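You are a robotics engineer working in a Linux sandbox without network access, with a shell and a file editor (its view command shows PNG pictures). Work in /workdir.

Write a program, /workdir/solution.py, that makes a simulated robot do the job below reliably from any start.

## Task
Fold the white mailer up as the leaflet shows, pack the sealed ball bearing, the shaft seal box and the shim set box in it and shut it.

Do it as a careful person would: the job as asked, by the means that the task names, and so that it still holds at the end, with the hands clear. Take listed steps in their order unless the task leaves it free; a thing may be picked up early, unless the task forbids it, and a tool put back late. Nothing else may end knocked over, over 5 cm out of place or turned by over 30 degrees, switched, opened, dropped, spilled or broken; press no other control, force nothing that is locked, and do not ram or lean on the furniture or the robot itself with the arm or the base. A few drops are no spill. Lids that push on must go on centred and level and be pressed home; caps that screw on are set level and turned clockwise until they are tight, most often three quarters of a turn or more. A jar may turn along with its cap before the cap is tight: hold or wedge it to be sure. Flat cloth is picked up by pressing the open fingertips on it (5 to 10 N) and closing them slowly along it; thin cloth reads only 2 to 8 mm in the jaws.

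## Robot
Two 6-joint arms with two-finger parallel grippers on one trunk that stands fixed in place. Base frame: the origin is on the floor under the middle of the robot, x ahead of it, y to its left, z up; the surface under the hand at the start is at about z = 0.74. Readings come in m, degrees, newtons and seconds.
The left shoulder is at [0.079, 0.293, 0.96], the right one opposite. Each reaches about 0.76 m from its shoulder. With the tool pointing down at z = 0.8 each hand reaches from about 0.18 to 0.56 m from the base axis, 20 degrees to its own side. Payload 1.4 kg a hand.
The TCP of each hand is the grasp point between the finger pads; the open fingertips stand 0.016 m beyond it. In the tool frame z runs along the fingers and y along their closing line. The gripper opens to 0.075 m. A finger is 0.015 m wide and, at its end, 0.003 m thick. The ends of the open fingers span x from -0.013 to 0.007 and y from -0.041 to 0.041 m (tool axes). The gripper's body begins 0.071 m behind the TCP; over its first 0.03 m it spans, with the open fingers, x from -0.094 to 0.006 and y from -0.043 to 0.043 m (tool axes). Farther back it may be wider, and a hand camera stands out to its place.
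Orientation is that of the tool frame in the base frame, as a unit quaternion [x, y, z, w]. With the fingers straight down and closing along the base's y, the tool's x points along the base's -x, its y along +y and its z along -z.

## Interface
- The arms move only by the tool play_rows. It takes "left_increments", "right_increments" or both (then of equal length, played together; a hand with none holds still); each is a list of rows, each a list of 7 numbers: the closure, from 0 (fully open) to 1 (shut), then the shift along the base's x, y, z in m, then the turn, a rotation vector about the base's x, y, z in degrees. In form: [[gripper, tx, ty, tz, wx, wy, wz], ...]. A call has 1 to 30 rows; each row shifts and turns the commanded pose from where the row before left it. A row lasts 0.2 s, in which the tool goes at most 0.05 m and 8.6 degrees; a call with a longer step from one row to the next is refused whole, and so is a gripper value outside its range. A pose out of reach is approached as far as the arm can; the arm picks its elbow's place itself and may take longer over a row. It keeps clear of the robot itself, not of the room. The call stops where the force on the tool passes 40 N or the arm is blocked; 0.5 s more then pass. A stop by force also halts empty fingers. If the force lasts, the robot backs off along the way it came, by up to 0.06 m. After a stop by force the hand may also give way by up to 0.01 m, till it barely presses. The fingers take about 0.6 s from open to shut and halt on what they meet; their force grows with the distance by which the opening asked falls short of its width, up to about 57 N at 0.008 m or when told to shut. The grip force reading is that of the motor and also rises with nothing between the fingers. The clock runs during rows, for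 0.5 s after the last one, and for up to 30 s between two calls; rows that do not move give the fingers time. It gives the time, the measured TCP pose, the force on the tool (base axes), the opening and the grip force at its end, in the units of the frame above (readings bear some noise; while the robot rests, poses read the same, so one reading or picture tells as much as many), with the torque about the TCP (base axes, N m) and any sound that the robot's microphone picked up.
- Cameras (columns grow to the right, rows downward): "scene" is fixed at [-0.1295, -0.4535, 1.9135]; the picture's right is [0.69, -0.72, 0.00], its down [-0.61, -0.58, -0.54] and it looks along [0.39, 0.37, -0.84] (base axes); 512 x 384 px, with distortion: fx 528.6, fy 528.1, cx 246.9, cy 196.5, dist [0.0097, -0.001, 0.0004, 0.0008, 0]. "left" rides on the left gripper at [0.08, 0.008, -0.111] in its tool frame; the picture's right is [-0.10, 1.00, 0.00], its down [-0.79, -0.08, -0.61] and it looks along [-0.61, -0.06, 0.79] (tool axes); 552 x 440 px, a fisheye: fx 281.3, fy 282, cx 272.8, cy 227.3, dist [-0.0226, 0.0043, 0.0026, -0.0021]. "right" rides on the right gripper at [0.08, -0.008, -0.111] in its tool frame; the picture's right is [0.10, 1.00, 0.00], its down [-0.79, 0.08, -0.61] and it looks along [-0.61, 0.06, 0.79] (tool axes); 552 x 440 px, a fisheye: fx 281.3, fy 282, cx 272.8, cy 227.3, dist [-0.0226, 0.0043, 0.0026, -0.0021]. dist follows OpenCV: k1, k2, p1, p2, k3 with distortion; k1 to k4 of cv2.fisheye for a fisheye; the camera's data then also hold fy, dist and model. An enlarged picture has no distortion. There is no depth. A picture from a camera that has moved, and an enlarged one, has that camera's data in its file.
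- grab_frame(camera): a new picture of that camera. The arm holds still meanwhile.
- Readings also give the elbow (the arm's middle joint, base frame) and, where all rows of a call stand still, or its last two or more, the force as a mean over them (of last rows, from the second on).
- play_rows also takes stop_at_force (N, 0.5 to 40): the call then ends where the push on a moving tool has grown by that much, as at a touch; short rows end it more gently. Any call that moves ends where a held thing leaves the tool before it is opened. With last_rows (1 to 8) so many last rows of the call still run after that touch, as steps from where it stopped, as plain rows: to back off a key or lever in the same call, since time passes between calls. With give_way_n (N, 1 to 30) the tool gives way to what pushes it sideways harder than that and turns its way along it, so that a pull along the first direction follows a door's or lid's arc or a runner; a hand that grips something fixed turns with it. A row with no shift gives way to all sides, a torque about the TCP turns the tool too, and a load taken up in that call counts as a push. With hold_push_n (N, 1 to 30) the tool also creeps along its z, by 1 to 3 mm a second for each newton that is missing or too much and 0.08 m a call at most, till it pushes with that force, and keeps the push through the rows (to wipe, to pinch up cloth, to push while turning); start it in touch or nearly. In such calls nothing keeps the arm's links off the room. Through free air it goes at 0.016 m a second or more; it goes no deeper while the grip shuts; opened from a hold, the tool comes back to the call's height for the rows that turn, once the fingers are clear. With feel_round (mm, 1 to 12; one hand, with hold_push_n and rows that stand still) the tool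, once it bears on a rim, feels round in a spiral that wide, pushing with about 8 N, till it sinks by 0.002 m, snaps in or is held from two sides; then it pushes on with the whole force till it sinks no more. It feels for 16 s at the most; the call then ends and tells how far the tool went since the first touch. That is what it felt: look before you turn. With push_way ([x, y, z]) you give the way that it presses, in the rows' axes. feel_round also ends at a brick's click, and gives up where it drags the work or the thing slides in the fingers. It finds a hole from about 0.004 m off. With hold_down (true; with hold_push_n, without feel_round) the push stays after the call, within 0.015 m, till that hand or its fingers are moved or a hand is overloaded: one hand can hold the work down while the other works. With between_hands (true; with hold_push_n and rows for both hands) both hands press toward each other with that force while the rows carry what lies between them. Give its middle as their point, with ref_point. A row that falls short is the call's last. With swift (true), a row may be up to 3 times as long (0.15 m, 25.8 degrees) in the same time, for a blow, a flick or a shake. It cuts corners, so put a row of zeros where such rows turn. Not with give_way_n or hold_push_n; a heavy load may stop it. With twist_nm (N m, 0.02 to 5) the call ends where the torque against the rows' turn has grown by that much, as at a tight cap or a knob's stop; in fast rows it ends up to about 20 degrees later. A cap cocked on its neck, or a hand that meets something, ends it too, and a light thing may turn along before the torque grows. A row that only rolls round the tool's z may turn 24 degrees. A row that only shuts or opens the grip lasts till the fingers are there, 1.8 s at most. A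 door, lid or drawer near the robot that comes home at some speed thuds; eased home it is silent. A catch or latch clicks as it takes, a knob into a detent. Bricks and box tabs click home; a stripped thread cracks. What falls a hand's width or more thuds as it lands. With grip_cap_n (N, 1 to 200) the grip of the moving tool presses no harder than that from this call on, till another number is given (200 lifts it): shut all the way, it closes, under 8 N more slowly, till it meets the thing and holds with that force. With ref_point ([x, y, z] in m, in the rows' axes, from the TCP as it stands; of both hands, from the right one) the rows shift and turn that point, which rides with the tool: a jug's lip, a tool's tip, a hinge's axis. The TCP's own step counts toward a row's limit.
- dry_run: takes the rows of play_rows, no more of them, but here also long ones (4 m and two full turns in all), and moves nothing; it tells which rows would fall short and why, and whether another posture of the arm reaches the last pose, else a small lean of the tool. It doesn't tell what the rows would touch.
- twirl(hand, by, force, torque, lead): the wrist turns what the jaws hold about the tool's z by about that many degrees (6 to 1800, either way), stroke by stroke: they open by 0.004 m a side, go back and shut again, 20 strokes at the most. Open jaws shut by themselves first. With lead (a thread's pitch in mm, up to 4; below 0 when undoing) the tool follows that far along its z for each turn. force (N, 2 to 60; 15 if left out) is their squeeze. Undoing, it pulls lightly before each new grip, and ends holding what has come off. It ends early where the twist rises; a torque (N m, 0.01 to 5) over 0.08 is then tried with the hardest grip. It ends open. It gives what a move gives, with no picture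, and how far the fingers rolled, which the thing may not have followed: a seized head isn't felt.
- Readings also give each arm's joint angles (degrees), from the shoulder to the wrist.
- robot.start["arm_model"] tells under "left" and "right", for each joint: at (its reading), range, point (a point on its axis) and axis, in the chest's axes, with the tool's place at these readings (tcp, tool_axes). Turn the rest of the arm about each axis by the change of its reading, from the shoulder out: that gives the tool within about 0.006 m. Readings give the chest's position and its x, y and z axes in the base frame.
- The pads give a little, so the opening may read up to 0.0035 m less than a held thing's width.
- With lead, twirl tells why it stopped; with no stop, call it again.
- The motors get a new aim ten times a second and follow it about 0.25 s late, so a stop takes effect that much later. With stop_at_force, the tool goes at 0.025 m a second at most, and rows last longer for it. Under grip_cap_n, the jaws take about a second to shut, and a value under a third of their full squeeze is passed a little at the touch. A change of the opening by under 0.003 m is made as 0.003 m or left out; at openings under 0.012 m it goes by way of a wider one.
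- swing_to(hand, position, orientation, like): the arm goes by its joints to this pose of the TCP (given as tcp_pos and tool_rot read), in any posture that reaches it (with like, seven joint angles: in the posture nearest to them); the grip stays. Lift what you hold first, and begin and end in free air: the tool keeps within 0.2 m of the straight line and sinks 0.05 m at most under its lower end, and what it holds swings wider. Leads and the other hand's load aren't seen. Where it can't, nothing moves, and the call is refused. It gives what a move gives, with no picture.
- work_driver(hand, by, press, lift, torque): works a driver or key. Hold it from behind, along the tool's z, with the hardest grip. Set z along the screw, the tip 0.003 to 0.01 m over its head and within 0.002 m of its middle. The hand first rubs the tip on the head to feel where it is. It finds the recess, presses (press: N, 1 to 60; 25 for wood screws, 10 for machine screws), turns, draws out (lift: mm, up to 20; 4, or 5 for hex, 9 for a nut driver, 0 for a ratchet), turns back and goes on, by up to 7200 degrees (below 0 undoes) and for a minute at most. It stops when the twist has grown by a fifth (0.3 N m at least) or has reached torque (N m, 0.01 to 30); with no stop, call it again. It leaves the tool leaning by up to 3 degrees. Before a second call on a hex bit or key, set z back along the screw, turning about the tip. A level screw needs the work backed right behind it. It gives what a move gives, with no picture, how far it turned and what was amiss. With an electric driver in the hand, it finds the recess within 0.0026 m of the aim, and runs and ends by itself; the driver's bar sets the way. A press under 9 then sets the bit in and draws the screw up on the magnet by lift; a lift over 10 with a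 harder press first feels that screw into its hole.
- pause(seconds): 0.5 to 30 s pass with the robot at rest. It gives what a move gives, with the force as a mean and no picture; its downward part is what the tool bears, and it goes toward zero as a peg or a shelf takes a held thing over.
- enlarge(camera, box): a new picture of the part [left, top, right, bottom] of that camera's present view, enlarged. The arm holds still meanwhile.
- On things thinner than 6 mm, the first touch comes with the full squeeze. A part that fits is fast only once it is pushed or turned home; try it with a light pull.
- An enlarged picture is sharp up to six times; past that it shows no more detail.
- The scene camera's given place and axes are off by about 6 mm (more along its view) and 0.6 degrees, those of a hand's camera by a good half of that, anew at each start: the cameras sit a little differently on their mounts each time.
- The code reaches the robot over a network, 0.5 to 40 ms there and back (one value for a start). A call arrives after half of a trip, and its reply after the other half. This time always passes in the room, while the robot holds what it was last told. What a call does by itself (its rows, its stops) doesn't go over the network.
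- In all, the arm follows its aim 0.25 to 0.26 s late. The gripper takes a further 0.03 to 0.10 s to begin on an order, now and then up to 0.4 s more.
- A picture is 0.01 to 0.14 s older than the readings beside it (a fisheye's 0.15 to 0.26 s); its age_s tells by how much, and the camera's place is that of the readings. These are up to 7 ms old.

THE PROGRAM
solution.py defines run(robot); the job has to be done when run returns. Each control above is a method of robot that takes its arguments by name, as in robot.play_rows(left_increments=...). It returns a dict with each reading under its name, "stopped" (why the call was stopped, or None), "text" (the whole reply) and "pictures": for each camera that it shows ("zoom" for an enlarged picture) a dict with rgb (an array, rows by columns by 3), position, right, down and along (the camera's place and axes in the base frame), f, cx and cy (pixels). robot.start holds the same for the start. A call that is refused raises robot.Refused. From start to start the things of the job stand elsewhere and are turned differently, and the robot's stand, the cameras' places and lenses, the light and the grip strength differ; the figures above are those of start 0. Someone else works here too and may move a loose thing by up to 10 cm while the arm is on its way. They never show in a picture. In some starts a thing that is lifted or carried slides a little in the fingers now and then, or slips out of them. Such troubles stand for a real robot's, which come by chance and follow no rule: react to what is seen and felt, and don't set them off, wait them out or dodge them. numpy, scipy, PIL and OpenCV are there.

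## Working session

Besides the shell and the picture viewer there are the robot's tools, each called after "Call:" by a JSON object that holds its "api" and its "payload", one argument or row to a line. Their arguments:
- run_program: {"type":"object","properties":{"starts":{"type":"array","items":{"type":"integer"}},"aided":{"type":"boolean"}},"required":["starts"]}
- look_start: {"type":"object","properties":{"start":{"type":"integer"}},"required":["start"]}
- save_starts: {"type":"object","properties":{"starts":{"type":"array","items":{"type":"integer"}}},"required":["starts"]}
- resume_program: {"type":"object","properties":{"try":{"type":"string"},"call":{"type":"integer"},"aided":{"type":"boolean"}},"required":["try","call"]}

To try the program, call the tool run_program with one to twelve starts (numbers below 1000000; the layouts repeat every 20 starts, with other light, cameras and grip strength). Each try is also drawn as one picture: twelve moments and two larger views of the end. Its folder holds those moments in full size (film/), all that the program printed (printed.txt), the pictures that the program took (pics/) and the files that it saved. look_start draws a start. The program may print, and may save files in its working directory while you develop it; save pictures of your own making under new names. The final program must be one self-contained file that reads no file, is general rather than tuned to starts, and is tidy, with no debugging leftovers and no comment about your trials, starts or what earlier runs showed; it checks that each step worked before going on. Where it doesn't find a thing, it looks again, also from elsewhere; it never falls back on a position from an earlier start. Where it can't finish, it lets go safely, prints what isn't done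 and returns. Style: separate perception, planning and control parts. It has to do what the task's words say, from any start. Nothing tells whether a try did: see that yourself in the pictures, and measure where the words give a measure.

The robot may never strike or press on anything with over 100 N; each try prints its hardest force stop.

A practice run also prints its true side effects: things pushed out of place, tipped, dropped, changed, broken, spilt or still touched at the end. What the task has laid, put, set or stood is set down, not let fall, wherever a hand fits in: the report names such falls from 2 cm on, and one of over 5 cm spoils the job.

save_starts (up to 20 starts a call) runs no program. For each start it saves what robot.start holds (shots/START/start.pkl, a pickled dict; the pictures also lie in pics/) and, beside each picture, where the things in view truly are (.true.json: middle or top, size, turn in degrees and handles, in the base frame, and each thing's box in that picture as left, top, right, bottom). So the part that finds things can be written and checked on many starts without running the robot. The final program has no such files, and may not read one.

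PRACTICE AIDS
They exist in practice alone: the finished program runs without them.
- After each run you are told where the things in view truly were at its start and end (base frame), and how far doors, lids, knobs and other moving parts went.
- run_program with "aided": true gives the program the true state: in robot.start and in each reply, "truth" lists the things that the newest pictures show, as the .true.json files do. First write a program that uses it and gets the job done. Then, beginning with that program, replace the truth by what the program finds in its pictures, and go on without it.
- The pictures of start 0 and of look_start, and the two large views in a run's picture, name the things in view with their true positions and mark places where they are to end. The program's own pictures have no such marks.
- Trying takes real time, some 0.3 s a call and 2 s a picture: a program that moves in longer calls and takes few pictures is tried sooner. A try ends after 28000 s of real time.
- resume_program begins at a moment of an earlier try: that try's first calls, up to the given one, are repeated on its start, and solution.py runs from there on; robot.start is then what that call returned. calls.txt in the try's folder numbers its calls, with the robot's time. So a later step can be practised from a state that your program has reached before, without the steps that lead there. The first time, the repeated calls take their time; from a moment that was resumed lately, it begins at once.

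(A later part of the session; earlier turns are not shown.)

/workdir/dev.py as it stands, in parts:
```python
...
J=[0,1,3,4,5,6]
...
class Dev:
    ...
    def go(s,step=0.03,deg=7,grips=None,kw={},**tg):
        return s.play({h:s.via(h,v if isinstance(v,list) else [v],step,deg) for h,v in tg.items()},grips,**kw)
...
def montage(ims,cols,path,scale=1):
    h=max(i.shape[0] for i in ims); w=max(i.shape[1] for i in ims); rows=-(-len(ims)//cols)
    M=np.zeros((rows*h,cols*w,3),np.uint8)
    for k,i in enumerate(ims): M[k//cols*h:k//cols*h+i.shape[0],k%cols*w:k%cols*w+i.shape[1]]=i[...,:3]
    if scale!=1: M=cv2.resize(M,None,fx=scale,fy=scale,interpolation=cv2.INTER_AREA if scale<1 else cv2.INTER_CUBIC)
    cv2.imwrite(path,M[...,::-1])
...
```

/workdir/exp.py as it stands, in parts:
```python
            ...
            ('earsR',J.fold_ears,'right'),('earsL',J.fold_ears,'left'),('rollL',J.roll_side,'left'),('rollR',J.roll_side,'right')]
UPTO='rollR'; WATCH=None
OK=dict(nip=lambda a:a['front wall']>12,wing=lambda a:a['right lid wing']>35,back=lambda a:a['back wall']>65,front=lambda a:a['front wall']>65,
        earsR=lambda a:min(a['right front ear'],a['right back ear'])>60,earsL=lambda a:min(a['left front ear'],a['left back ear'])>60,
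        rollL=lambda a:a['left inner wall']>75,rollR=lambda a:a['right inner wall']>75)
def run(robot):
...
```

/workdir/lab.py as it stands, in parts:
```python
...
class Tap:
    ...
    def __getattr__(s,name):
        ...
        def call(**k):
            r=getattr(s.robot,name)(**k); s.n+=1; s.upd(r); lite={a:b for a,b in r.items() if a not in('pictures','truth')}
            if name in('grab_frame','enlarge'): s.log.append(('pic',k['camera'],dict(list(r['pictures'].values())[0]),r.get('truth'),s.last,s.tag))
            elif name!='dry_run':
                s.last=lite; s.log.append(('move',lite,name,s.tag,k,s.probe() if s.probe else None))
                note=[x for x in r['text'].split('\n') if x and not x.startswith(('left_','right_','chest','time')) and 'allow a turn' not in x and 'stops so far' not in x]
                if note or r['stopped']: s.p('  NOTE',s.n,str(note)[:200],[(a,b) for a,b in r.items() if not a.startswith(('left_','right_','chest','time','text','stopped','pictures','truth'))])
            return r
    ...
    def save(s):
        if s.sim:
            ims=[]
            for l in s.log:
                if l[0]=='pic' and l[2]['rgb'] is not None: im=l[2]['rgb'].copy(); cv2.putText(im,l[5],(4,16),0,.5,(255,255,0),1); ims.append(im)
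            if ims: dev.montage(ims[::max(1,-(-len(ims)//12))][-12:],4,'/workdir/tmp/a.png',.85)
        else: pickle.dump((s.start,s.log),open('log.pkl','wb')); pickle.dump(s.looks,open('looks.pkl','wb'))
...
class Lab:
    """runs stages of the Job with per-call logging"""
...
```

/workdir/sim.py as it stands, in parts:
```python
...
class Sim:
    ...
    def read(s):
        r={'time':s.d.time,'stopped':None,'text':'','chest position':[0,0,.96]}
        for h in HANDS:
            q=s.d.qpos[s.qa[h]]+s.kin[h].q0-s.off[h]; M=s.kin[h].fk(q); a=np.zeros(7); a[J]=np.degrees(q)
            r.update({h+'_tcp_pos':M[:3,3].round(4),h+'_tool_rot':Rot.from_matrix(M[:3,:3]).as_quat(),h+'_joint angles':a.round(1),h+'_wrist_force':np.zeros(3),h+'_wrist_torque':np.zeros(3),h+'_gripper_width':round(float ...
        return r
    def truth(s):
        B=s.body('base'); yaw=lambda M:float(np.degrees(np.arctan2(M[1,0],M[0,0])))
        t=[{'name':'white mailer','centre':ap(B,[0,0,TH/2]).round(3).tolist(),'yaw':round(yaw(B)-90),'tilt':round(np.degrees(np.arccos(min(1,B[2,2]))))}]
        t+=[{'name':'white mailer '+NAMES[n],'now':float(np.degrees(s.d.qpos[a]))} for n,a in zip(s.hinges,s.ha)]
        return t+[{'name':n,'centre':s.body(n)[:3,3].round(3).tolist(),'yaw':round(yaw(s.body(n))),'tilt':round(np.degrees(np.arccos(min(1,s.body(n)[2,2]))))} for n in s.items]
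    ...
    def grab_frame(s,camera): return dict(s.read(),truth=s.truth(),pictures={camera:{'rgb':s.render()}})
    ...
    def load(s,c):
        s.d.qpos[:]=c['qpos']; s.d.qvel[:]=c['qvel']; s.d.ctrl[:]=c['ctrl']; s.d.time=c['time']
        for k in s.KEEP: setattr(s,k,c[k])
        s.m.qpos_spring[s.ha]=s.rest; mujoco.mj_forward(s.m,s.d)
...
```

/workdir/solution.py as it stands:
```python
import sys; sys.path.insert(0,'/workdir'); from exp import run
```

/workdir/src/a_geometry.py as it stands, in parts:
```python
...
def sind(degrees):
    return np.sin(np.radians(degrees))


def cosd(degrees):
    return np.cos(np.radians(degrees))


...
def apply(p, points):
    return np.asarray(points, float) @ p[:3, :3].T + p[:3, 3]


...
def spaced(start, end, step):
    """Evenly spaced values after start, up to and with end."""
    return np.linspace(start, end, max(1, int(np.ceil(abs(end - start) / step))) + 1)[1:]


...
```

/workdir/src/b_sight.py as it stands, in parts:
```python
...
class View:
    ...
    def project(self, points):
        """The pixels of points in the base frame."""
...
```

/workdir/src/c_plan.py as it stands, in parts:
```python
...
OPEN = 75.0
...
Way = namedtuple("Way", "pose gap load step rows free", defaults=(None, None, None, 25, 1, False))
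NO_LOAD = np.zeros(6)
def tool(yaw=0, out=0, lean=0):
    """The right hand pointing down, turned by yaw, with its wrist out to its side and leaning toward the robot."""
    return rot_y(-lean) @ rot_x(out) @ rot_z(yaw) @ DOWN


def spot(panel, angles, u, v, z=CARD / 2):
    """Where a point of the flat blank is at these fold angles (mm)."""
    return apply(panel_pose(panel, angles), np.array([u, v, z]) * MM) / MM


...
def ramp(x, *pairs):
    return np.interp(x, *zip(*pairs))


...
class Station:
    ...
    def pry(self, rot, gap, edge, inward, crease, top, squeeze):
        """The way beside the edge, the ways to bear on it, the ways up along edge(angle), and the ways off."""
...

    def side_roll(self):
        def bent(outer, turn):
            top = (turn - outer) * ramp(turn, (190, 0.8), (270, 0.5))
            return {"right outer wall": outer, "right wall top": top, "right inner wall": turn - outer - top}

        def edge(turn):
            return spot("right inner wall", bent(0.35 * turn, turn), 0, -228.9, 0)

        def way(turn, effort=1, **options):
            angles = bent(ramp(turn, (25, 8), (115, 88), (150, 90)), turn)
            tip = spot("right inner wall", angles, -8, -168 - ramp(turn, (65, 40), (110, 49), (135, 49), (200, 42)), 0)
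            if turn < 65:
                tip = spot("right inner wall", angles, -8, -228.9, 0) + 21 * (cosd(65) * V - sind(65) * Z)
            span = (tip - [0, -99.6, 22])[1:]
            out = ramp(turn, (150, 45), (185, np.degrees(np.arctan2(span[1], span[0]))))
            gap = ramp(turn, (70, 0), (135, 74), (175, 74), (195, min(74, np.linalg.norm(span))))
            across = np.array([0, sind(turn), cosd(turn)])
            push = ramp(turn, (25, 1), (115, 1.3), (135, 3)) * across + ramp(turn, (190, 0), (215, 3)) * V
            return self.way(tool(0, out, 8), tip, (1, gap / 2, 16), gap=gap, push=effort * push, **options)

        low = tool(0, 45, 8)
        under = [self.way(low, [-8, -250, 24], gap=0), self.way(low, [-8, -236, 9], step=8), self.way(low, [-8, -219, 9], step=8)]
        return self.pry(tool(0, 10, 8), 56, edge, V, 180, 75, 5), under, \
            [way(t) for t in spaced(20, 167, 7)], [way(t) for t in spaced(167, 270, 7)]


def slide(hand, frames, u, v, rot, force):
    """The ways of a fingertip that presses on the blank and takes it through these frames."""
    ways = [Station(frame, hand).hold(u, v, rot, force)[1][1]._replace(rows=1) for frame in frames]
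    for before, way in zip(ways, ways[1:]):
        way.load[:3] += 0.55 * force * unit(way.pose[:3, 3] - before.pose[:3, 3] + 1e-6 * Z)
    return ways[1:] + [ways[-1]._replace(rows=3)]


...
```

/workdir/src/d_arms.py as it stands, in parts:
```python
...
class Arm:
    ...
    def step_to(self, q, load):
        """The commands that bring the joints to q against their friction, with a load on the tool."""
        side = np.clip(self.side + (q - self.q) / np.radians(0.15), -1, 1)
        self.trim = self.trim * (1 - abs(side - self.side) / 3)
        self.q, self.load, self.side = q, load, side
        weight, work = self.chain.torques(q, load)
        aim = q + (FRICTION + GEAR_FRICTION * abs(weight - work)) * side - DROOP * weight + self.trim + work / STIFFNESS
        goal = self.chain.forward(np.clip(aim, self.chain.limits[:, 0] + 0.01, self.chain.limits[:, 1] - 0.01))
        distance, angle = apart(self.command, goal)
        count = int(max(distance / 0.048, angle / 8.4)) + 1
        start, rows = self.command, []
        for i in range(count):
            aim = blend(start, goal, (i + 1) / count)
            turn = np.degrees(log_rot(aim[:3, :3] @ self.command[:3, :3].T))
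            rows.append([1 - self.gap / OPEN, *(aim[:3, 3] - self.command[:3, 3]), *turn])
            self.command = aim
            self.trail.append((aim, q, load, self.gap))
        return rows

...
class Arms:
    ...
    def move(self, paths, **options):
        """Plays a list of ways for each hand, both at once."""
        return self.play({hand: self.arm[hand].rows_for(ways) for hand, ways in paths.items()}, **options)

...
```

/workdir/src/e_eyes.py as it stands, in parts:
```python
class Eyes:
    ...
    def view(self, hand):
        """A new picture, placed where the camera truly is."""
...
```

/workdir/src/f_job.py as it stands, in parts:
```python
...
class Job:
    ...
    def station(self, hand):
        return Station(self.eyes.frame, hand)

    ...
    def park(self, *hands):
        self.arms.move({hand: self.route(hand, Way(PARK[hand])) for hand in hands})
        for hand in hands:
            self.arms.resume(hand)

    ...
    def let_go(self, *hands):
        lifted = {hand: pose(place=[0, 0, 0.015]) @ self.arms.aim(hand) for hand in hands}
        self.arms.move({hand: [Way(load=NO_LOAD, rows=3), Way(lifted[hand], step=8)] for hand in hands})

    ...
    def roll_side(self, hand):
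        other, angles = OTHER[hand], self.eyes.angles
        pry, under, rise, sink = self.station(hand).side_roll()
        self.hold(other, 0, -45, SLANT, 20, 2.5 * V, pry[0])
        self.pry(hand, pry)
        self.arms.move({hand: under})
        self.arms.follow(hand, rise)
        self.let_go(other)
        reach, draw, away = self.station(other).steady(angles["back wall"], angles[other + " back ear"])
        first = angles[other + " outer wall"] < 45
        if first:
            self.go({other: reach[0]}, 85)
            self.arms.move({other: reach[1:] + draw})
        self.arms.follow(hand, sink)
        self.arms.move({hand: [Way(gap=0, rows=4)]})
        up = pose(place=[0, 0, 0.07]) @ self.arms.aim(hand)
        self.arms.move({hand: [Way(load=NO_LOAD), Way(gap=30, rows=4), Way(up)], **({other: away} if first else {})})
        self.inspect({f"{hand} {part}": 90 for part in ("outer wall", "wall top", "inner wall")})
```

View /workdir/tmp/a.png

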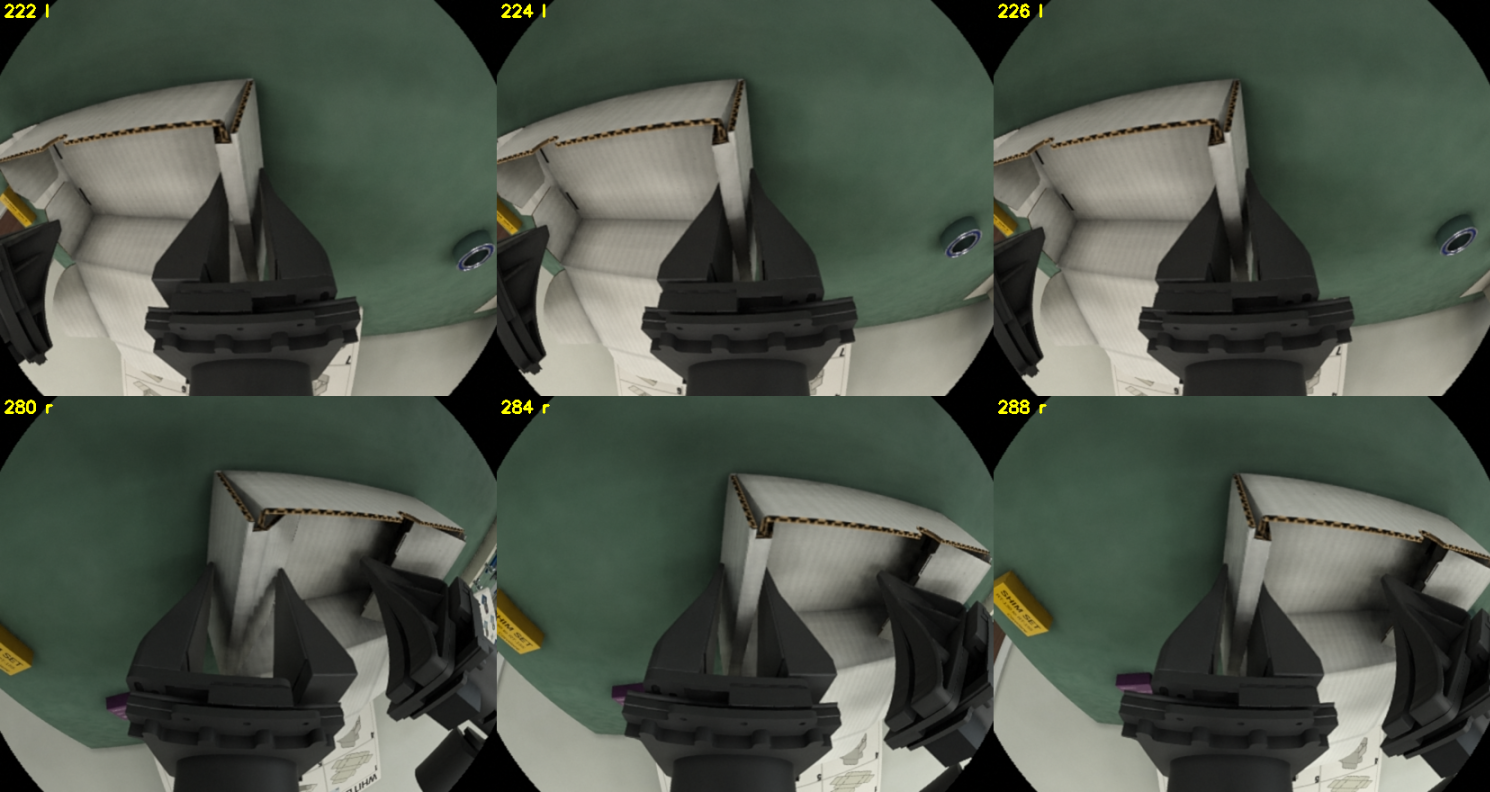

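```bash
cd /workdir && python3 - <<'EOF'
p='/workdir/src/c_plan.py'; s=open(p).read()
a=s.index('    def side_roll'); b=s.index('def slide(')
s=s[:a]+'''    def side_roll(self):
        def bent(outer, turn):
            top = ramp(turn - outer, (0, 0), (100, 80), (160, 90))
            return {"right outer wall": outer, "right wall top": top, "right inner wall": turn - outer - top}

        def edge(turn):
            return spot("right inner wall", bent(0.35 * turn, turn), 0, -228.9, 0)

        def way(turn, **options):
            angles = bent(ramp(turn, (25, 8), (115, 88), (150, 90)), turn)
            depth = ramp(turn, (65, 40), (110, 49), (135, 49), (180, 44), (245, 55), (270, 52))
            tip = spot("right inner wall", angles, -8, -168 - depth, 0)
            if turn < 65:
                tip = spot("right inner wall", angles, -8, -228.9, 0) + 21 * (cosd(65) * V - sind(65) * Z)
            out = ramp(turn, (150, 45), (180, 40), (215, 15), (248, -5), (270, 0))
            span = (tip[1] + 99.6) / cosd(out) + 55 * sind(max(0, -out))
            gap = min(ramp(turn, (70, 0), (135, 74)), span + ramp(turn, (170, 70), (180, 0)))
            across = np.array([0, sind(turn), cosd(turn)])
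            push = ramp(turn, (25, 1), (115, 1.3), (135, 3)) * across if turn < 180 else -3 * Z
            return self.way(tool(0, out, 8), tip, (1, gap / 2, 16), gap=gap, push=push, **options)

        low = tool(0, 45, 8)
        under = [self.way(low, [-8, -250, 24], gap=0), self.way(low, [-8, -236, 9], step=8), self.way(low, [-8, -219, 9], step=8)]
        return (self.pry(tool(0, 10, 8), 56, edge, V, 180, 75, 5), under, [way(t) for t in spaced(20, 167, 7)],
                [way(t) for t in spaced(167, 240, 7)], [way(t) for t in spaced(240, 270, 4)])


'''+s[b:]
open(p,'w').write(s)
p='/workdir/src/f_job.py'; s=open(p).read()
s=s.replace("pry, under, rise, sink =","pry, under, rise, sink, home =")
s=s.replace('''        self.arms.move({hand: [Way(gap=0, rows=4)]})
        up =''','''        self.arms.move({hand: home})
        self.arms.move({hand: [Way(gap=0, rows=4)]})
        self.arms.move({hand: [Way(rows=4)]}, grip_cap_n=8)
        self.arms.move({hand: [Way(load=np.r_[-14 * Z, 0 * Z], rows=5), Way(rows=2)]})
        self.arms.move({hand: [Way(load=NO_LOAD, rows=3), Way(gap=30, rows=4)]}, grip_cap_n=200)
        up =''').replace("[Way(load=NO_LOAD), Way(gap=30, rows=4), Way(up)]","[Way(up)]")
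open(p,'w').write(s)
EOF
sed -i "s/UPTO='rollR'/UPTO='rollR'/; s/rollL=lambda a:a\['left inner wall'\]>75/rollL=lambda a:a['left inner wall']>75 and a['left wall top']>75/" exp.py; python3 exp.py rollL -v 0,15 | cut -c1-200 | tail -16
```

```text
[168] 154 x1.0-1 l(-8,75,55) e(-4,-1,-1) w74 LWT=68 lI|lm:3 b|rp:7 b|rm:15 lFE|lO:1 lBE|lO:1 lFE|lT:1
[169] let_go r(-1,-39,20) e(-1,1,-0) w-0 box=367,-1,0,y-1,t0 lI|lm:3 b|rp:6 b|rm:14 lFE|lT:1
[170] go r(14,-102,79) e(-1,-1,-2) w26 box=368,-1,0,y-1,t0 lI|lm:3 lFE|lT:1
[173] 160 r(26,-101,41) e(-2,-2,-3) w2 BW=90 LBE=89 LFE=89 LWT=72 box=369,-3,1,y-2,t0 lI|lm:3 rBE|rp:60 rBE|rm:61
[175] 161 x1.0+0 l(-8,73,45) e(-3,-0,1) w65 LFE=91 LIW=10 LWT=87 box=369,-4,1,y-2,t0 lI|lm:3 rBE|rp:58 rBE|rm:59 lFE|lT:14
[177] 161 x1.0+0 l(-11,74,34) e(-4,-0,-1) w56 LIW=28 LWT=92 box=368,-5,1,y-2,t0 lI|lm:4 rBE|rp:59 rBE|rm:60 lFE|lT:12 lFE|lI:3
[179] 161 x1.0-0 l(-11,75,23) e(-3,-2,-2) w45 FW=85 LFE=89 LIW=44 LOW=88 LWT=94 box=368,-4,1,y-2,t0 lI|lm:3 rBE|rp:59 rBE|rm:60 lFE|lT:2 lFE|lI:2
[181] 161 x0.9-0 l(-11,81,17) e(-3,-1,-2) w36 LIW=56 LWT=96 box=368,-4,1,y-2,t1 lI|lm:3 rBE|rp:55 rBE|rm:57 lFE|lO:2 lFE|lI:3 lO|lp:3 lFE|lT:2
[183] 162 l(-11,93,7) e(-3,-2,-5) w9 LIW=90 LOW=90 LWT=90 box=368,-3,2,y-2,t1 lO|lp:3 lI|lm:3 rBE|rp:61 rBE|rm:58 lFE|lT:2 lBE|lI:1 lFE|lO:1
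[185] 163 l(-10,95,7) e(-2,0,-5) w9 box=369,-1,2,y-2,t2 lO|lp:57 lI|lm:58 rBE|rp:58 rBE|rm:57 lBE|lI:10
[187] 164 l(-10,95,7) e(-2,0,-5) w9  lO|lp:7 lI|lm:10 rBE|rp:58 rBE|rm:56 lBE|lI:4
[189] 165 l(-10,95,6) e(-2,0,-6) w9 box=368,-2,2,y-2,t1 lO|lp:7 lI|lm:9 rBE|rp:58 rBE|rm:56 lBE|lI:4
[191] 166 l(-11,96,8) e(-3,1,-5) w30 L=-63 box=367,0,4,y-1,t2 lO|lp:58 lI|lm:60 rBE|rp:61 rBE|rm:60 lBE|lI:5
[193] 168 l(-8,94,84) e(0,-1,1) w30 r(7,-101,84) e(0,1,1) w24 BW=84 box=367,-0,0,y-1,t0 
[194] inspect l(-25,135,170) e(-0,0,0) w75 r(-26,-136,169) e(-1,-1,-1) w75  
== rollL done: call 194 t=320 BW=84 FW=85 LBE=89 LFE=89 LIW=90 LOW=90 LWT=90 L=-63 RBE=84 RFE=83 RLW=49 box=367,-0,0,y-1,t0
```

```bash
cd /workdir && python3 - <<'EOF'
p='/workdir/src/f_job.py'; s=open(p).read()
s=s.replace("Way(gap=30, rows=4)]}, grip_cap_n=200)","Way(gap=30, rows=4)]})").replace("if first else {})})","if first else {})}, grip_cap_n=200)")
open(p,'w').write(s)
EOF
```

```text
(no output)
```

Call:
{"api": "resume_program", "payload": {
  "try": "036_start11",
  "call": 177,
  "aided": true
}}

```text
start 11: the program crashed; ended at 349 s after 17 calls; force stops 0; side effects: kit mailer is still touched; picture: runs/040_start11/film.png
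truly, at the start (base frame, m): white mailer middle [0.331, -0.001, 0.741], turned -90.0 degrees; sealed ball bearing middle [0.477, 0.334, 0.75], turned -121.0 degrees; white mailer inside top [0.335, -0.001, 0.743], turned -90.0 degrees; shaft seal box middle [0.584, -0.193, 0.749], turned -78.0 degrees; shim set box middle [0.42, -0.291, 0.748], turned 17.0 degrees; white mailer right outer wall middle [0.331, -0.131, 0.741], turned to 0.0 degrees (shut 90.0, open 0.0); white mailer right wall top middle [0.331, -0.166, 0.741], turned to 0.0 degrees (shut 90.0, open 0.0); white mailer right front ear middle [0.239, -0.123, 0.741], turned to -0.0 degrees (shut 90.0, open 0.0); white mailer right inner wall middle [0.331, -0.2, 0.741], turned to 0.0 degrees (shut 90.0, open 0.0); white mailer right back ear middle [0.423, -0.123, 0.741], turned to 0.0 degrees (shut 90.0, open 0.0); white mailer left front ear middle [0.24, 0.122, 0.741], turned to -0.0 degrees (shut 90.0, open 0.0); white mailer front wall middle [0.238, -0.001, 0.741], turned to 0.0 degrees (shut 90.0, open 0.0); white mailer left outer wall middle [0.331, 0.129, 0.741], turned to 0.0 degrees (shut 90.0, open 0.0); white mailer left wall top middle [0.331, 0.164, 0.741], turned to 0.0 degrees (shut 90.0, open 0.0); white mailer back wall middle [0.424, -0.001, 0.741], turned to -0.0 degrees (shut 90.0, open 0.0); white mailer left inner wall middle [0.332, 0.198, 0.741], turned to 0.0 degrees (shut 90.0, open 0.0)
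truly, at the end (base frame, m): white mailer middle [0.372, -0.002, 0.741], turned -91.0 degrees; sealed ball bearing middle [0.477, 0.334, 0.75], turned -121.0 degrees; shaft seal box middle [0.584, -0.193, 0.749], turned -78.0 degrees; shim set box middle [0.42, -0.291, 0.748], turned 17.0 degrees; white mailer left inner wall middle [0.376, 0.193, 0.763], turned to 0.7 degrees (shut 90.0, open 0.0); white mailer right front ear middle [0.333, -0.1, 0.774], turned to 83.3 degrees (shut 90.0, open 0.0); white mailer left wall top middle [0.375, 0.162, 0.75], turned to 16.9 degrees (shut 90.0, open 0.0); white mailer right back ear middle [0.415, -0.101, 0.779], turned to 83.4 degrees (shut 90.0, open 0.0); white mailer front wall middle [0.307, -0.001, 0.773], turned to 83.8 degrees (shut 90.0, open 0.0); white mailer right outer wall middle [0.37, -0.132, 0.742], turned to 0.0 degrees (shut 90.0, open 0.0); white mailer back wall middle [0.443, -0.004, 0.772], turned to 72.1 degrees (shut 90.0, open 0.0); white mailer left outer wall middle [0.375, 0.128, 0.745], turned to 6.1 degrees (shut 90.0, open 0.0); white mailer right wall top middle [0.369, -0.167, 0.742], turned to 0.2 degrees (shut 90.0, open 0.0); white mailer left front ear middle [0.336, 0.096, 0.774], turned to 84.4 degrees (shut 90.0, open 0.0); white mailer left back ear middle [0.419, 0.095, 0.779], turned to 83.0 degrees (shut 90.0, open 0.0); white mailer right inner wall middle [0.369, -0.201, 0.742], turned to 0.3 degrees (shut 90.0, open 0.0)
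truly, parts that move: white mailer right outer wall turns from 90 (shut) to 0 (open) degrees: 0 at the start, 0 to 0 on the way, 0 at the end; white mailer right wall top turns from 90 (shut) to 0 (open) degrees: 0 at the start, 0 to 0.2 on the way, 0.2 at the end; white mailer right front ear turns from 90 (shut) to 0 (open) degrees: -0 at the start, -0 to 83.3 on the way, 83.3 at the end; white mailer right inner wall turns from 90 (shut) to 0 (open) degrees: 0 at the start, 0 to 0.3 on the way, 0.3 at the end; white mailer right back ear turns from 90 (shut) to 0 (open) degrees: 0 at the start, 0 to 83.4 on the way, 83.4 at the end; white mailer left front ear turns from 90 (shut) to 0 (open) degrees: -0 at the start, -0 to 84.4 on the way, 84.4 at the end; white mailer front wall turns from 90 (shut) to 0 (open) degrees: 0 at the start, 0 to 83.8 on the way, 83.8 at the end; white mailer left outer wall turns from 90 (shut) to 0 (open) degrees: 0 at the start, 0 to 24.4 on the way, 6.1 at the end
Traceback (most recent call last):
  File "/workdir/exp.py", line 15, in run
    L.stage(n,f,*a)
    ~~~~~~~^^^^^^^^
  File "/workdir/lab.py", line 104, in stage
    s.tap.p('--',name); fn(*a); s.done.append(name); s.tap.tag=name+' end'; s.tap.sim and s.eyes.look(); os.makedirs('/workdir/ck',exist_ok=True)
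                        ~~^^^^
  File "/workdir/src/f_job.py", line 154, in roll_side
    self.arms.follow(hand, rise)
    ~~~~~~~~~~~~~~~~^^^^^^^^^^^^
  File "/workdir/src/d_arms.py", line 153, in follow
    if not self.move({hand: aims}) and not self.slipped():
           ~~~~~~~~~^^^^^^^^^^^^^^
  File "/workdir/src/d_arms.py", line 113, in move
    return self.play({hand: self.arm[hand].rows_for(ways) for hand, ways in paths.items()}, **options)
           ~~~~~~~~~^^^^^^^^^^^^^^^^^^^^^^^^^^^^^^^^^^^^^^^^^^^^^^^^^^^^^^^^^^^^^^^^^^^^^^^^^^^^^^^^^^
  File "/workdir/lab.py", line 72, in logged
    ok=play(rows,**k); fr=[f for f in inspect.stack(0) if f.filename.endswith(('_job.py','exp.py'))]
  File "/workdir/src/d_arms.py", line 124, in play
    self.reply = self.robot.play_rows(**chunk, **options)
                 ~~~~~~~~~~~~~~~~~~~~^^^^^^^^^^^^^^^^^^^^
  File "/workdir/lab.py", line 21, in call
    r=getattr(s.robot,name)(**k); s.n+=1; s.upd(r); lite={a:b for a,b in r.items() if a not in('pictures','truth')}
Refused: 1.398578606275803 is not a number from 0 to 1
```

```bash
cd /workdir && cut -c1-170 runs/040_start11/log.txt | tail -n +17 | grep -vE "\] (5[0-9]|15[34]) "
```

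```text
(no output)
```

```bash
cd /workdir && python3 - <<'EOF'
p='/workdir/src/c_plan.py'; s=open(p).read()
s=s.replace("gap = min(ramp(turn, (70, 0), (135, 74)), span + ramp(turn, (170, 70), (180, 0)))","gap = ramp(turn, (70, 0), (135, 74), (168, 74), (180, min(74, span)))")
open(p,'w').write(s)
p='/workdir/src/d_arms.py'; s=open(p).read()
s=s.replace("rows.append([1 - self.gap / OPEN,","rows.append([np.clip(1 - self.gap / OPEN, 0, 1),")
open(p,'w').write(s)
EOF
python3 exp.py rollL -q | tail -2 | cut -c1-200
```

```text
-- rollL
== rollL done: call 169 t=320 BW=84 FW=85 LBE=89 LFE=89 LIW=90 LOW=90 LWT=90 L=-63 RBE=84 RFE=83 RLW=49 box=366,-1,0,y-1,t0
```

Call:
{"api": "resume_program", "payload": {
  "try": "036_start11",
  "call": 177,
  "aided": true
}}

```text
start 11: the program ran to its end; ended at 397 s after 64 calls; force stops 0; side effects: none; picture: runs/041_start11/film.png
truly, at the start (base frame, m): white mailer middle [0.331, -0.001, 0.741], turned -90.0 degrees; sealed ball bearing middle [0.477, 0.334, 0.75], turned -121.0 degrees; white mailer inside top [0.335, -0.001, 0.743], turned -90.0 degrees; shaft seal box middle [0.584, -0.193, 0.749], turned -78.0 degrees; shim set box middle [0.42, -0.291, 0.748], turned 17.0 degrees; white mailer right outer wall middle [0.331, -0.131, 0.741], turned to 0.0 degrees (shut 90.0, open 0.0); white mailer right wall top middle [0.331, -0.166, 0.741], turned to 0.0 degrees (shut 90.0, open 0.0); white mailer right front ear middle [0.239, -0.123, 0.741], turned to -0.0 degrees (shut 90.0, open 0.0); white mailer right inner wall middle [0.331, -0.2, 0.741], turned to 0.0 degrees (shut 90.0, open 0.0); white mailer right back ear middle [0.423, -0.123, 0.741], turned to 0.0 degrees (shut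 90.0, open 0.0); white mailer left front ear middle [0.24, 0.122, 0.741], turned to -0.0 degrees (shut 90.0, open 0.0); white mailer front wall middle [0.238, -0.001, 0.741], turned to 0.0 degrees (shut 90.0, open 0.0); white mailer left outer wall middle [0.331, 0.129, 0.741], turned to 0.0 degrees (shut 90.0, open 0.0); white mailer left wall top middle [0.331, 0.164, 0.741], turned to 0.0 degrees (shut 90.0, open 0.0); white mailer back wall middle [0.424, -0.001, 0.741], turned to -0.0 degrees (shut 90.0, open 0.0); white mailer left inner wall middle [0.332, 0.198, 0.741], turned to 0.0 degrees (shut 90.0, open 0.0)
truly, at the end (base frame, m): white mailer middle [0.373, -0.005, 0.741], turned -91.0 degrees; sealed ball bearing middle [0.477, 0.334, 0.75], turned -121.0 degrees; white mailer inside top [0.377, -0.005, 0.743], turned -91.0 degrees; shim set box middle [0.42, -0.291, 0.748], turned 17.0 degrees; white mailer left wall top middle [0.375, 0.09, 0.806], turned to 69.6 degrees (shut 90.0, open 0.0); white mailer right front ear middle [0.334, -0.102, 0.774], turned to 83.2 degrees (shut 90.0, open 0.0); white mailer left front ear middle [0.338, 0.091, 0.774], turned to 89.5 degrees (shut 90.0, open 0.0); white mailer left inner wall middle [0.375, 0.085, 0.776], turned to 107.0 degrees (shut 90.0, open 0.0); white mailer left outer wall middle [0.375, 0.094, 0.773], turned to 89.7 degrees (shut 90.0, open 0.0); white mailer right lid wing middle [0.48, -0.111, 0.846], turned to 42.4 degrees (shut 90.0, open 0.0); white mailer right back ear middle [0.406, -0.103, 0.772], turned to 83.6 degrees (shut 90.0, open 0.0); white mailer left lid wing middle [0.492, 0.103, 0.831], turned to 0.0 degrees (shut 90.0, open 0.0); white mailer right outer wall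 middle [0.371, -0.135, 0.742], turned to 0.1 degrees (shut 90.0, open 0.0); white mailer right wall top middle [0.37, -0.17, 0.742], turned to 0.2 degrees (shut 90.0, open 0.0); white mailer right inner wall middle [0.369, -0.204, 0.742], turned to 0.3 degrees (shut 90.0, open 0.0); white mailer front wall middle [0.309, -0.004, 0.773], turned to 84.5 degrees (shut 90.0, open 0.0)
truly, parts that move: white mailer right outer wall turns from 90 (shut) to 0 (open) degrees: 0 at the start, 0 to 0.1 on the way, 0.1 at the end; white mailer right wall top turns from 90 (shut) to 0 (open) degrees: 0 at the start, 0 to 0.2 on the way, 0.2 at the end; white mailer right front ear turns from 90 (shut) to 0 (open) degrees: -0 at the start, -0 to 83.3 on the way, 83.2 at the end; white mailer right inner wall turns from 90 (shut) to 0 (open) degrees: 0 at the start, 0 to 0.3 on the way, 0.3 at the end; white mailer right back ear turns from 90 (shut) to 0 (open) degrees: 0 at the start, 0 to 83.9 on the way, 83.6 at the end; white mailer left front ear turns from 90 (shut) to 0 (open) degrees: -0 at the start, -0 to 91.7 on the way, 89.5 at the end; white mailer front wall turns from 90 (shut) to 0 (open) degrees: 0 at the start, 0 to 85.1 on the way, 84.5 at the end; white mailer left outer wall turns from 90 (shut) to 0 (open) degrees: 0 at the start, 0 to 90.4 on the way, 89.7 at the end
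```

```bash
cd /workdir && cut -c1-170 runs/041_start11/log.txt | tail -n +17 | grep -vE "\] (5[0-9]|15[34]) "
```

```text
[212] go r(31,-100,87) e(-1,1,-1) w27 LIW=20 
[216] 160 r(25,-99,44) e(-4,-0,-0) w2 BW=89 LBE=90 LWT=62 box=372,-1,0,y-2,t0 
[218] 161 x1.0+0 l(-6,74,42) e(-0,1,-2) w64 LFE=92 LWT=83 
[220] 161 x1.0-0 l(-7,72,35) e(-1,-1,-0) w55 LIW=28 LOW=88 LWT=90 
[222] 161 x1.0-0 l(-7,74,27) e(0,-3,2) w44 LFE=90 LIW=44 LWT=93 box=373,-2,1,y-2,t0 
[224] 161 x1.1+0 l(-9,79,17) e(-1,-3,-1) w36 LIW=58 box=373,-3,1,y-2,t0 
  NOTE 225 ['stopped in row 8 (left hand): the held thing left the tool; the commanded pose is now the measured one'] [("left joints allow a turn about the tool's z of", 
[226] 162 l(-9,90,13) e(0,0,0) w11 LIW=109 LOW=90 LWT=69 box=373,-5,1,y-1,t0 
[228] 163 l(-9,90,13) e(-1,0,0) w9  
[230] 164 l(-9,90,13) e(-1,0,0) w9  
[232] 165 l(-9,89,12) e(-0,-1,-1) w9  
[234] 166 l(-8,90,14) e(1,-0,1) w29 LIW=107 
[236] 168 l(-8,90,86) e(1,0,3) w29 r(5,-103,76) e(-2,-2,-7) w24 box=373,-5,0,y-1,t0 
  LOOK[240] True m390 sp1.2 at 364,-1,y-0 off -9,4,y0.8 BW=70/89 L=-58/-64 LFE=86/90 LBE=82/90 LOW=90/90 LWT=23/70 LIW=160/107 RLW=-83/42 3.2s
== rollL done: call 241 t=397 BW=89 FW=84 LBE=90 LFE=90 LIW=107 LOW=90 LWT=70 L=-64 RBE=84 RFE=83 RLW=42 box=373,-5,0,y-1,t0
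```

```bash
cd /workdir && cat > tmp/x7.py <<'EOF'
import sys; sys.path.insert(0,'/workdir')
from lab import *
def zoom(L,h,uvz,r=40):
    v=L.eyes.view(h); p=v.project(apply(L.eyes.frame,np.array(uvz)*MM)); return L.tap.enlarge(camera=h,box=[int(p[0]-r*1.25),int(p[1]-r),int(p[0]+r*1.25),int(p[1]+r)])
def run(robot):
    L=Lab(robot); J=L.job; A=L.arms
    try:
        J.park('left'); s=J.station('right')
        J.go({'right':s.way(tool(90,10,0),[0,20,80],gap=OPEN)},110)
        zoom(L,'right',[-32,91,3],30); zoom(L,'right',[32,91,3],30); zoom(L,'right',[0,91,30],90)
        J.go({'right':s.way(tool(0,0,0),[-10,85,80],gap=OPEN)},110)
        zoom(L,'right',[-59,94,62],25)
    finally: L.tap.save()
EOF
cp tmp/x7.py solution.py
```

```text
(no output)
```

Call:
{"api": "resume_program", "payload": {
  "try": "041_start11",
  "call": 241,
  "aided": true
}}

```text
start 11: the program ran to its end; ended at 416 s after 17 calls; force stops 0; side effects: none; picture: runs/042_start11/film.png
truly, at the start (base frame, m): white mailer middle [0.331, -0.001, 0.741], turned -90.0 degrees; sealed ball bearing middle [0.477, 0.334, 0.75], turned -121.0 degrees; white mailer inside top [0.335, -0.001, 0.743], turned -90.0 degrees; shaft seal box middle [0.584, -0.193, 0.749], turned -78.0 degrees; shim set box middle [0.42, -0.291, 0.748], turned 17.0 degrees; white mailer right outer wall middle [0.331, -0.131, 0.741], turned to 0.0 degrees (shut 90.0, open 0.0); white mailer right wall top middle [0.331, -0.166, 0.741], turned to 0.0 degrees (shut 90.0, open 0.0); white mailer right front ear middle [0.239, -0.123, 0.741], turned to -0.0 degrees (shut 90.0, open 0.0); white mailer right inner wall middle [0.331, -0.2, 0.741], turned to 0.0 degrees (shut 90.0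, open 0.0); white mailer right back ear middle [0.423, -0.123, 0.741], turned to 0.0 degrees (shut 90.0, open 0.0); white mailer left front ear middle [0.24, 0.122, 0.741], turned to -0.0 degrees (shut 90.0, open 0.0); white mailer front wall middle [0.238, -0.001, 0.741], turned to 0.0 degrees (shut 90.0, open 0.0); white mailer left outer wall middle [0.331, 0.129, 0.741], turned to 0.0 degrees (shut 90.0, open 0.0); white mailer left wall top middle [0.331, 0.164, 0.741], turned to 0.0 degrees (shut 90.0, open 0.0); white mailer back wall middle [0.424, -0.001, 0.741], turned to -0.0 degrees (shut 90.0, open 0.0); white mailer left inner wall middle [0.332, 0.198, 0.741], turned to 0.0 degrees (shut 90.0, open 0.0)
truly, at the end (base frame, m): white mailer middle [0.373, -0.005, 0.741], turned -91.0 degrees; sealed ball bearing middle [0.477, 0.334, 0.75], turned -121.0 degrees; white mailer inside top [0.377, -0.005, 0.743], turned -91.0 degrees; shim set box middle [0.42, -0.291, 0.748], turned 17.0 degrees; white mailer left wall top middle [0.375, 0.09, 0.806], turned to 69.6 degrees (shut 90.0, open 0.0); white mailer left inner wall middle [0.375, 0.085, 0.776], turned to 107.0 degrees (shut 90.0, open 0.0); white mailer left outer wall middle [0.375, 0.094, 0.773], turned to 89.7 degrees (shut 90.0, open 0.0); white mailer left front ear middle [0.338, 0.091, 0.774], turned to 89.5 degrees (shut 90.0, open 0.0); white mailer left back ear middle [0.409, 0.09, 0.772], turned to 89.6 degrees (shut 90.0, open 0.0); white mailer front wall middle [0.309, -0.004, 0.773], turned to 84.5 degrees (shut 90.0, open 0.0); white mailer back wall middle [0.435, -0.006, 0.773], turned to 89.8 degrees (shut 90.0, open 0.0); white mailer left lid wing middle [0.492, 0.103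, 0.831], turned to 0.0 degrees (shut 90.0, open 0.0); white mailer lid middle [0.489, -0.007, 0.831], turned to -63.6 degrees (shut 90.0, open 0.0); white mailer right front ear middle [0.334, -0.102, 0.774], turned to 83.2 degrees (shut 90.0, open 0.0); white mailer right back ear middle [0.406, -0.103, 0.772], turned to 83.6 degrees (shut 90.0, open 0.0); white mailer right lid wing middle [0.48, -0.111, 0.846], turned to 42.4 degrees (shut 90.0, open 0.0)
truly, parts that move: white mailer right outer wall turns from 90 (shut) to 0 (open) degrees: 0 at the start, 0 to 0.1 on the way, 0.1 at the end; white mailer right wall top turns from 90 (shut) to 0 (open) degrees: 0 at the start, 0 to 0.2 on the way, 0.2 at the end; white mailer right front ear turns from 90 (shut) to 0 (open) degrees: -0 at the start, -0 to 83.3 on the way, 83.2 at the end; white mailer right inner wall turns from 90 (shut) to 0 (open) degrees: 0 at the start, 0 to 0.3 on the way, 0.3 at the end; white mailer right back ear turns from 90 (shut) to 0 (open) degrees: 0 at the start, 0 to 83.9 on the way, 83.6 at the end; white mailer left front ear turns from 90 (shut) to 0 (open) degrees: -0 at the start, -0 to 91.7 on the way, 89.5 at the end; white mailer front wall turns from 90 (shut) to 0 (open) degrees: 0 at the start, 0 to 85.1 on the way, 84.5 at the end; white mailer left outer wall turns from 90 (shut) to 0 (open) degrees: 0 at the start, 0 to 90.4 on the way, 89.7 at the end
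```

```bash
cd /workdir && cat runs/042_start11/log.txt | cut -c1-150; python3 - <<'EOF'
import sys; sys.path.insert(0,'/workdir')
from lab import *
st,log=pickle.load(open('/workdir/runs/042_start11/log.pkl','rb')); P=[l[2]['rgb'] for l in log if l[0]=='pic']
print([p.shape for p in P]); dev.montage([P[i] for i in (1,3,5,7)],2,'/workdir/tmp/a.png',1)
EOF
```

```text
[243] go r(-3,16,73) e(-3,-4,-7) w75 BW=90 FW=84 LBE=90 LFE=90 LIW=107 LOW=90 LWT=70 L=-64 RBE=84 RFE=83 RLW=42 box=373,-5,0,y-1,t0 
[253] go r(-18,78,68) e(-8,-7,-12) w75   REACH {'right': (0.003, [48, 67, 27, 87, 90, 49])}
[(440, 552, 3), (552, 552, 3), (440, 552, 3), (552, 552, 3), (440, 552, 3), (552, 552, 3), (440, 552, 3), (552, 552, 3)]
```

View /workdir/tmp/a.png

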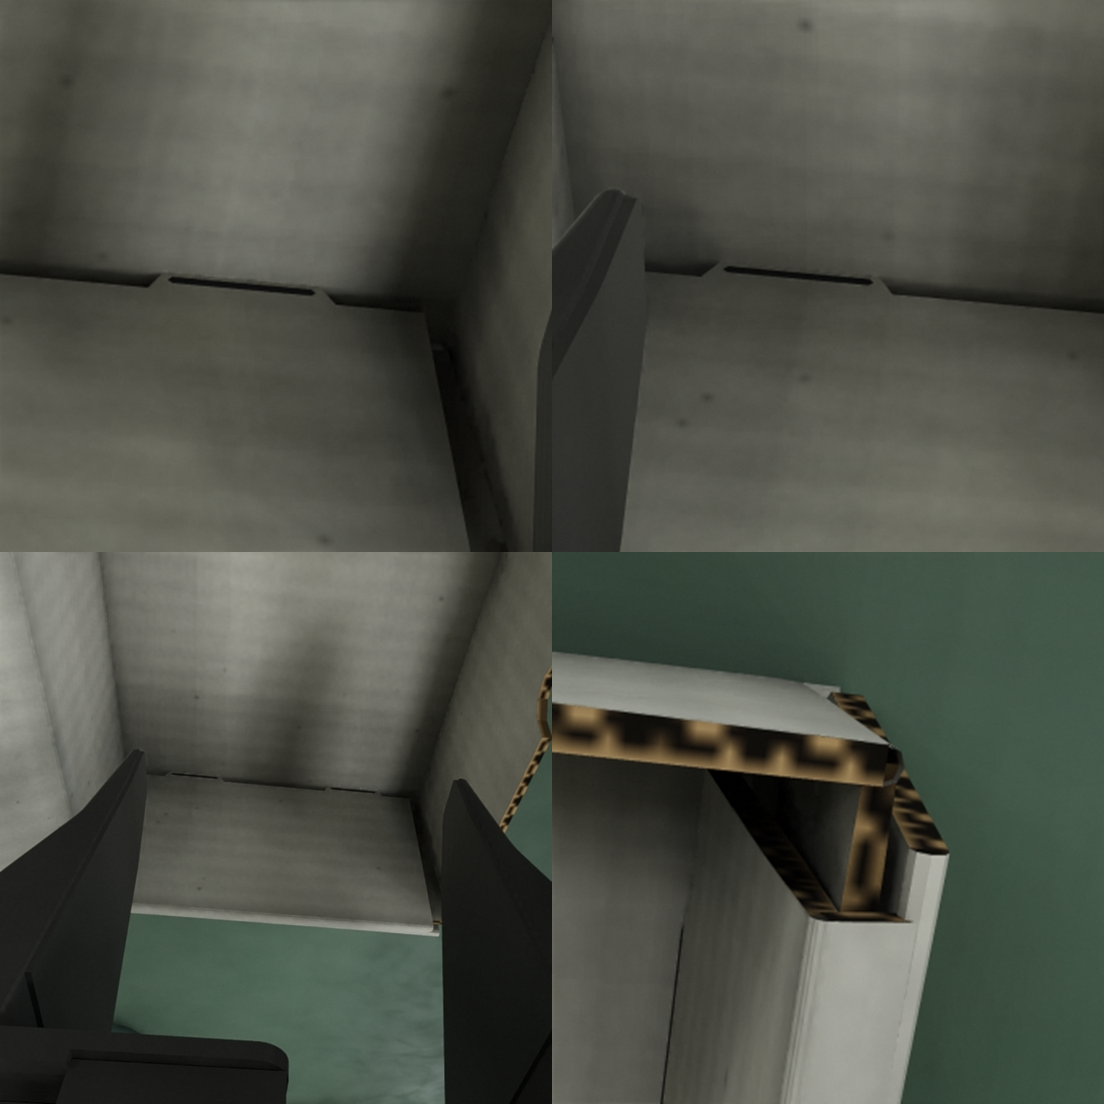

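```bash
cd /workdir && cat > tmp/x8.py <<'EOF'
import sys; sys.path.insert(0,'/workdir')
from lab import *
def run(robot):
    L=Lab(robot,watch='own'); J=L.job; A=L.arms
    try:
        J.park('right'); s=J.station('left'); rot=tool(90,0,0)
        J.go({'left':s.way(rot,[0,-93,78],gap=0)},110)
        A.move({'left':[s.way(rot,[0,-93,68],step=4),Way(rows=2)]}); L.tap.grab_frame(camera='left'); L.tap.p(L.tap.angles())
        for f in (4,8,12,18,25):
            A.move({'left':[s.way(rot,[0,-93,67],push=-f*Z,rows=3),Way(rows=2)]}); L.tap.grab_frame(camera='left'); L.tap.p(f,A.reply['left_wrist_force'],[round(L.tap.truth['left '+n]['now'],1) for n in('outer wall','wall top','inner wall')])
        J.let_go('left'); L.tap.grab_frame(camera='left'); L.tap.p(L.tap.angles())
    finally: L.tap.save()
EOF
sed -i "s/ok=play(rows,\*\*k); fr=\[f for f in inspect.stack(0) if f.filename.endswith(('_job.py','exp.py'))\]/ok=play(rows,**k); fr=[f for f in inspect.stack(0) if f.filename.endswith(('_job.py','exp.py','solution.py'))]/; s/if not a.startswith(('left_','right_','chest'/if not a.startswith(('left','right','chest'/" lab.py; cp tmp/x8.py solution.py
```

```text
(no output)
```

Call:
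{"api": "resume_program", "payload": {
  "try": "041_start11",
  "call": 241,
  "aided": true
}}

```text
start 11: the program ran to its end; ended at 418 s after 25 calls; force stops 0; side effects: none; picture: runs/043_start11/film.png
truly, at the start (base frame, m): white mailer middle [0.331, -0.001, 0.741], turned -90.0 degrees; sealed ball bearing middle [0.477, 0.334, 0.75], turned -121.0 degrees; white mailer inside top [0.335, -0.001, 0.743], turned -90.0 degrees; shaft seal box middle [0.584, -0.193, 0.749], turned -78.0 degrees; shim set box middle [0.42, -0.291, 0.748], turned 17.0 degrees; white mailer right outer wall middle [0.331, -0.131, 0.741], turned to 0.0 degrees (shut 90.0, open 0.0); white mailer right wall top middle [0.331, -0.166, 0.741], turned to 0.0 degrees (shut 90.0, open 0.0); white mailer right front ear middle [0.239, -0.123, 0.741], turned to -0.0 degrees (shut 90.0, open 0.0); white mailer right inner wall middle [0.331, -0.2, 0.741], turned to 0.0 degrees (shut 90.0, open 0.0); white mailer right back ear middle [0.423, -0.123, 0.741], turned to 0.0 degrees (shut 90.0, open 0.0); white mailer left front ear middle [0.24, 0.122, 0.741], turned to -0.0 degrees (shut 90.0, open 0.0); white mailer front wall middle [0.238, -0.001, 0.741], turned to 0.0 degrees (shut 90.0, open 0.0); white mailer left outer wall middle [0.331, 0.129, 0.741], turned to 0.0 degrees (shut 90.0, open 0.0); white mailer left wall top middle [0.331, 0.164, 0.741], turned to 0.0 degrees (shut 90.0, open 0.0); white mailer back wall middle [0.424, -0.001, 0.741], turned to -0.0 degrees (shut 90.0, open 0.0); white mailer left inner wall middle [0.332, 0.198, 0.741], turned to 0.0 degrees (shut 90.0, open 0.0)
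truly, at the end (base frame, m): white mailer middle [0.373, -0.005, 0.741], turned -91.0 degrees; sealed ball bearing middle [0.477, 0.334, 0.75], turned -121.0 degrees; white mailer inside top [0.377, -0.005, 0.743], turned -91.0 degrees; shaft seal box middle [0.584, -0.193, 0.749], turned -78.0 degrees; shim set box middle [0.42, -0.291, 0.748], turned 17.0 degrees; white mailer left wall top middle [0.375, 0.091, 0.806], turned to 69.8 degrees (shut 90.0, open 0.0); white mailer left inner wall middle [0.375, 0.085, 0.776], turned to 106.6 degrees (shut 90.0, open 0.0); white mailer left outer wall middle [0.375, 0.094, 0.773], turned to 89.7 degrees (shut 90.0, open 0.0); white mailer left front ear middle [0.338, 0.091, 0.774], turned to 89.5 degrees (shut 90.0, open 0.0); white mailer left lid wing middle [0.492, 0.103, 0.831], turned to 0.0 degrees (shut 90.0, open 0.0); white mailer front wall middle [0.309, -0.003, 0.773], turned to 84.4 degrees (shut 90.0, open 0.0); white mailer back wall middle [0.435, -0.006, 0.773], turned to 89.5 degrees (shut 90.0, open 0.0); white mailer lid middle [0.489, -0.007, 0.831], turned to -63.6 degrees (shut 90.0, open 0.0); white mailer right front ear middle [0.334, -0.102, 0.774], turned to 83.2 degrees (shut 90.0, open 0.0); white mailer right back ear middle [0.406, -0.103, 0.772], turned to 83.5 degrees (shut 90.0, open 0.0); white mailer tuck flap middle [0.568, -0.009, 0.869], turned to 0.0 degrees (shut 90.0, open 0.0)
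truly, parts that move: white mailer right outer wall turns from 90 (shut) to 0 (open) degrees: 0 at the start, 0 to 0.1 on the way, 0.1 at the end; white mailer right wall top turns from 90 (shut) to 0 (open) degrees: 0 at the start, 0 to 0.2 on the way, 0.2 at the end; white mailer right front ear turns from 90 (shut) to 0 (open) degrees: -0 at the start, -0 to 83.2 on the way, 83.2 at the end; white mailer right inner wall turns from 90 (shut) to 0 (open) degrees: 0 at the start, 0 to 0.3 on the way, 0.3 at the end; white mailer right back ear turns from 90 (shut) to 0 (open) degrees: 0 at the start, 0 to 83.6 on the way, 83.5 at the end; white mailer left front ear turns from 90 (shut) to 0 (open) degrees: -0 at the start, -0 to 89.5 on the way, 89.5 at the end; white mailer front wall turns from 90 (shut) to 0 (open) degrees: 0 at the start, 0 to 84.5 on the way, 84.4 at the end; white mailer left outer wall turns from 90 (shut) to 0 (open) degrees: 0 at the start, 0 to 89.7 on the way, 89.7 at the end
```

```bash
cd /workdir && cat runs/043_start11/log.txt | cut -c1-250
```

```text
[243] go l(-0,91,78) e(-0,-2,0) w0 BW=90 FW=84 LBE=90 LFE=90 LIW=107 LOW=90 LWT=70 L=-64 RBE=84 RFE=83 RLW=42 box=373,-5,0,y-1,t0 
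[248] 8 l(1,92,69) e(1,-1,1) w0  
BW=90 FW=84 LBE=90 LFE=90 LIW=107 LOW=90 LWT=70 L=-64 RBE=84 RFE=83 RLW=42 box=373,-5,0,y-1,t0
[251] 10 l(1,92,68) e(1,-1,1) w0  
4 [-0.2, 0.1, 4.5] [89.7, 69.8, 106.8]
[254] 10 l(1,92,68) e(1,-1,1) w0  
8 [0.0, 0.0, 9.5] [89.7, 70.0, 106.6]
[257] 10 l(2,92,68) e(2,-1,1) w0  
12 [0.5, -1.5, 14.7] [89.7, 70.2, 106.3]
[260] 10 l(1,92,68) e(1,-1,1) w0  
18 [-0.1, -0.6, 20.2] [89.7, 70.4, 106.1]
[263] 10 l(-0,94,66) e(-0,1,-1) w0 box=373,-5,1,y-1,t0 
25 [1.0, -0.8, 26.1] [89.6, 70.5, 105.9]
BW=90 FW=84 LBE=90 LFE=90 LIW=107 LOW=90 LWT=70 L=-64 RBE=84 RFE=83 RLW=42 box=373,-5,0,y-1,t0
```

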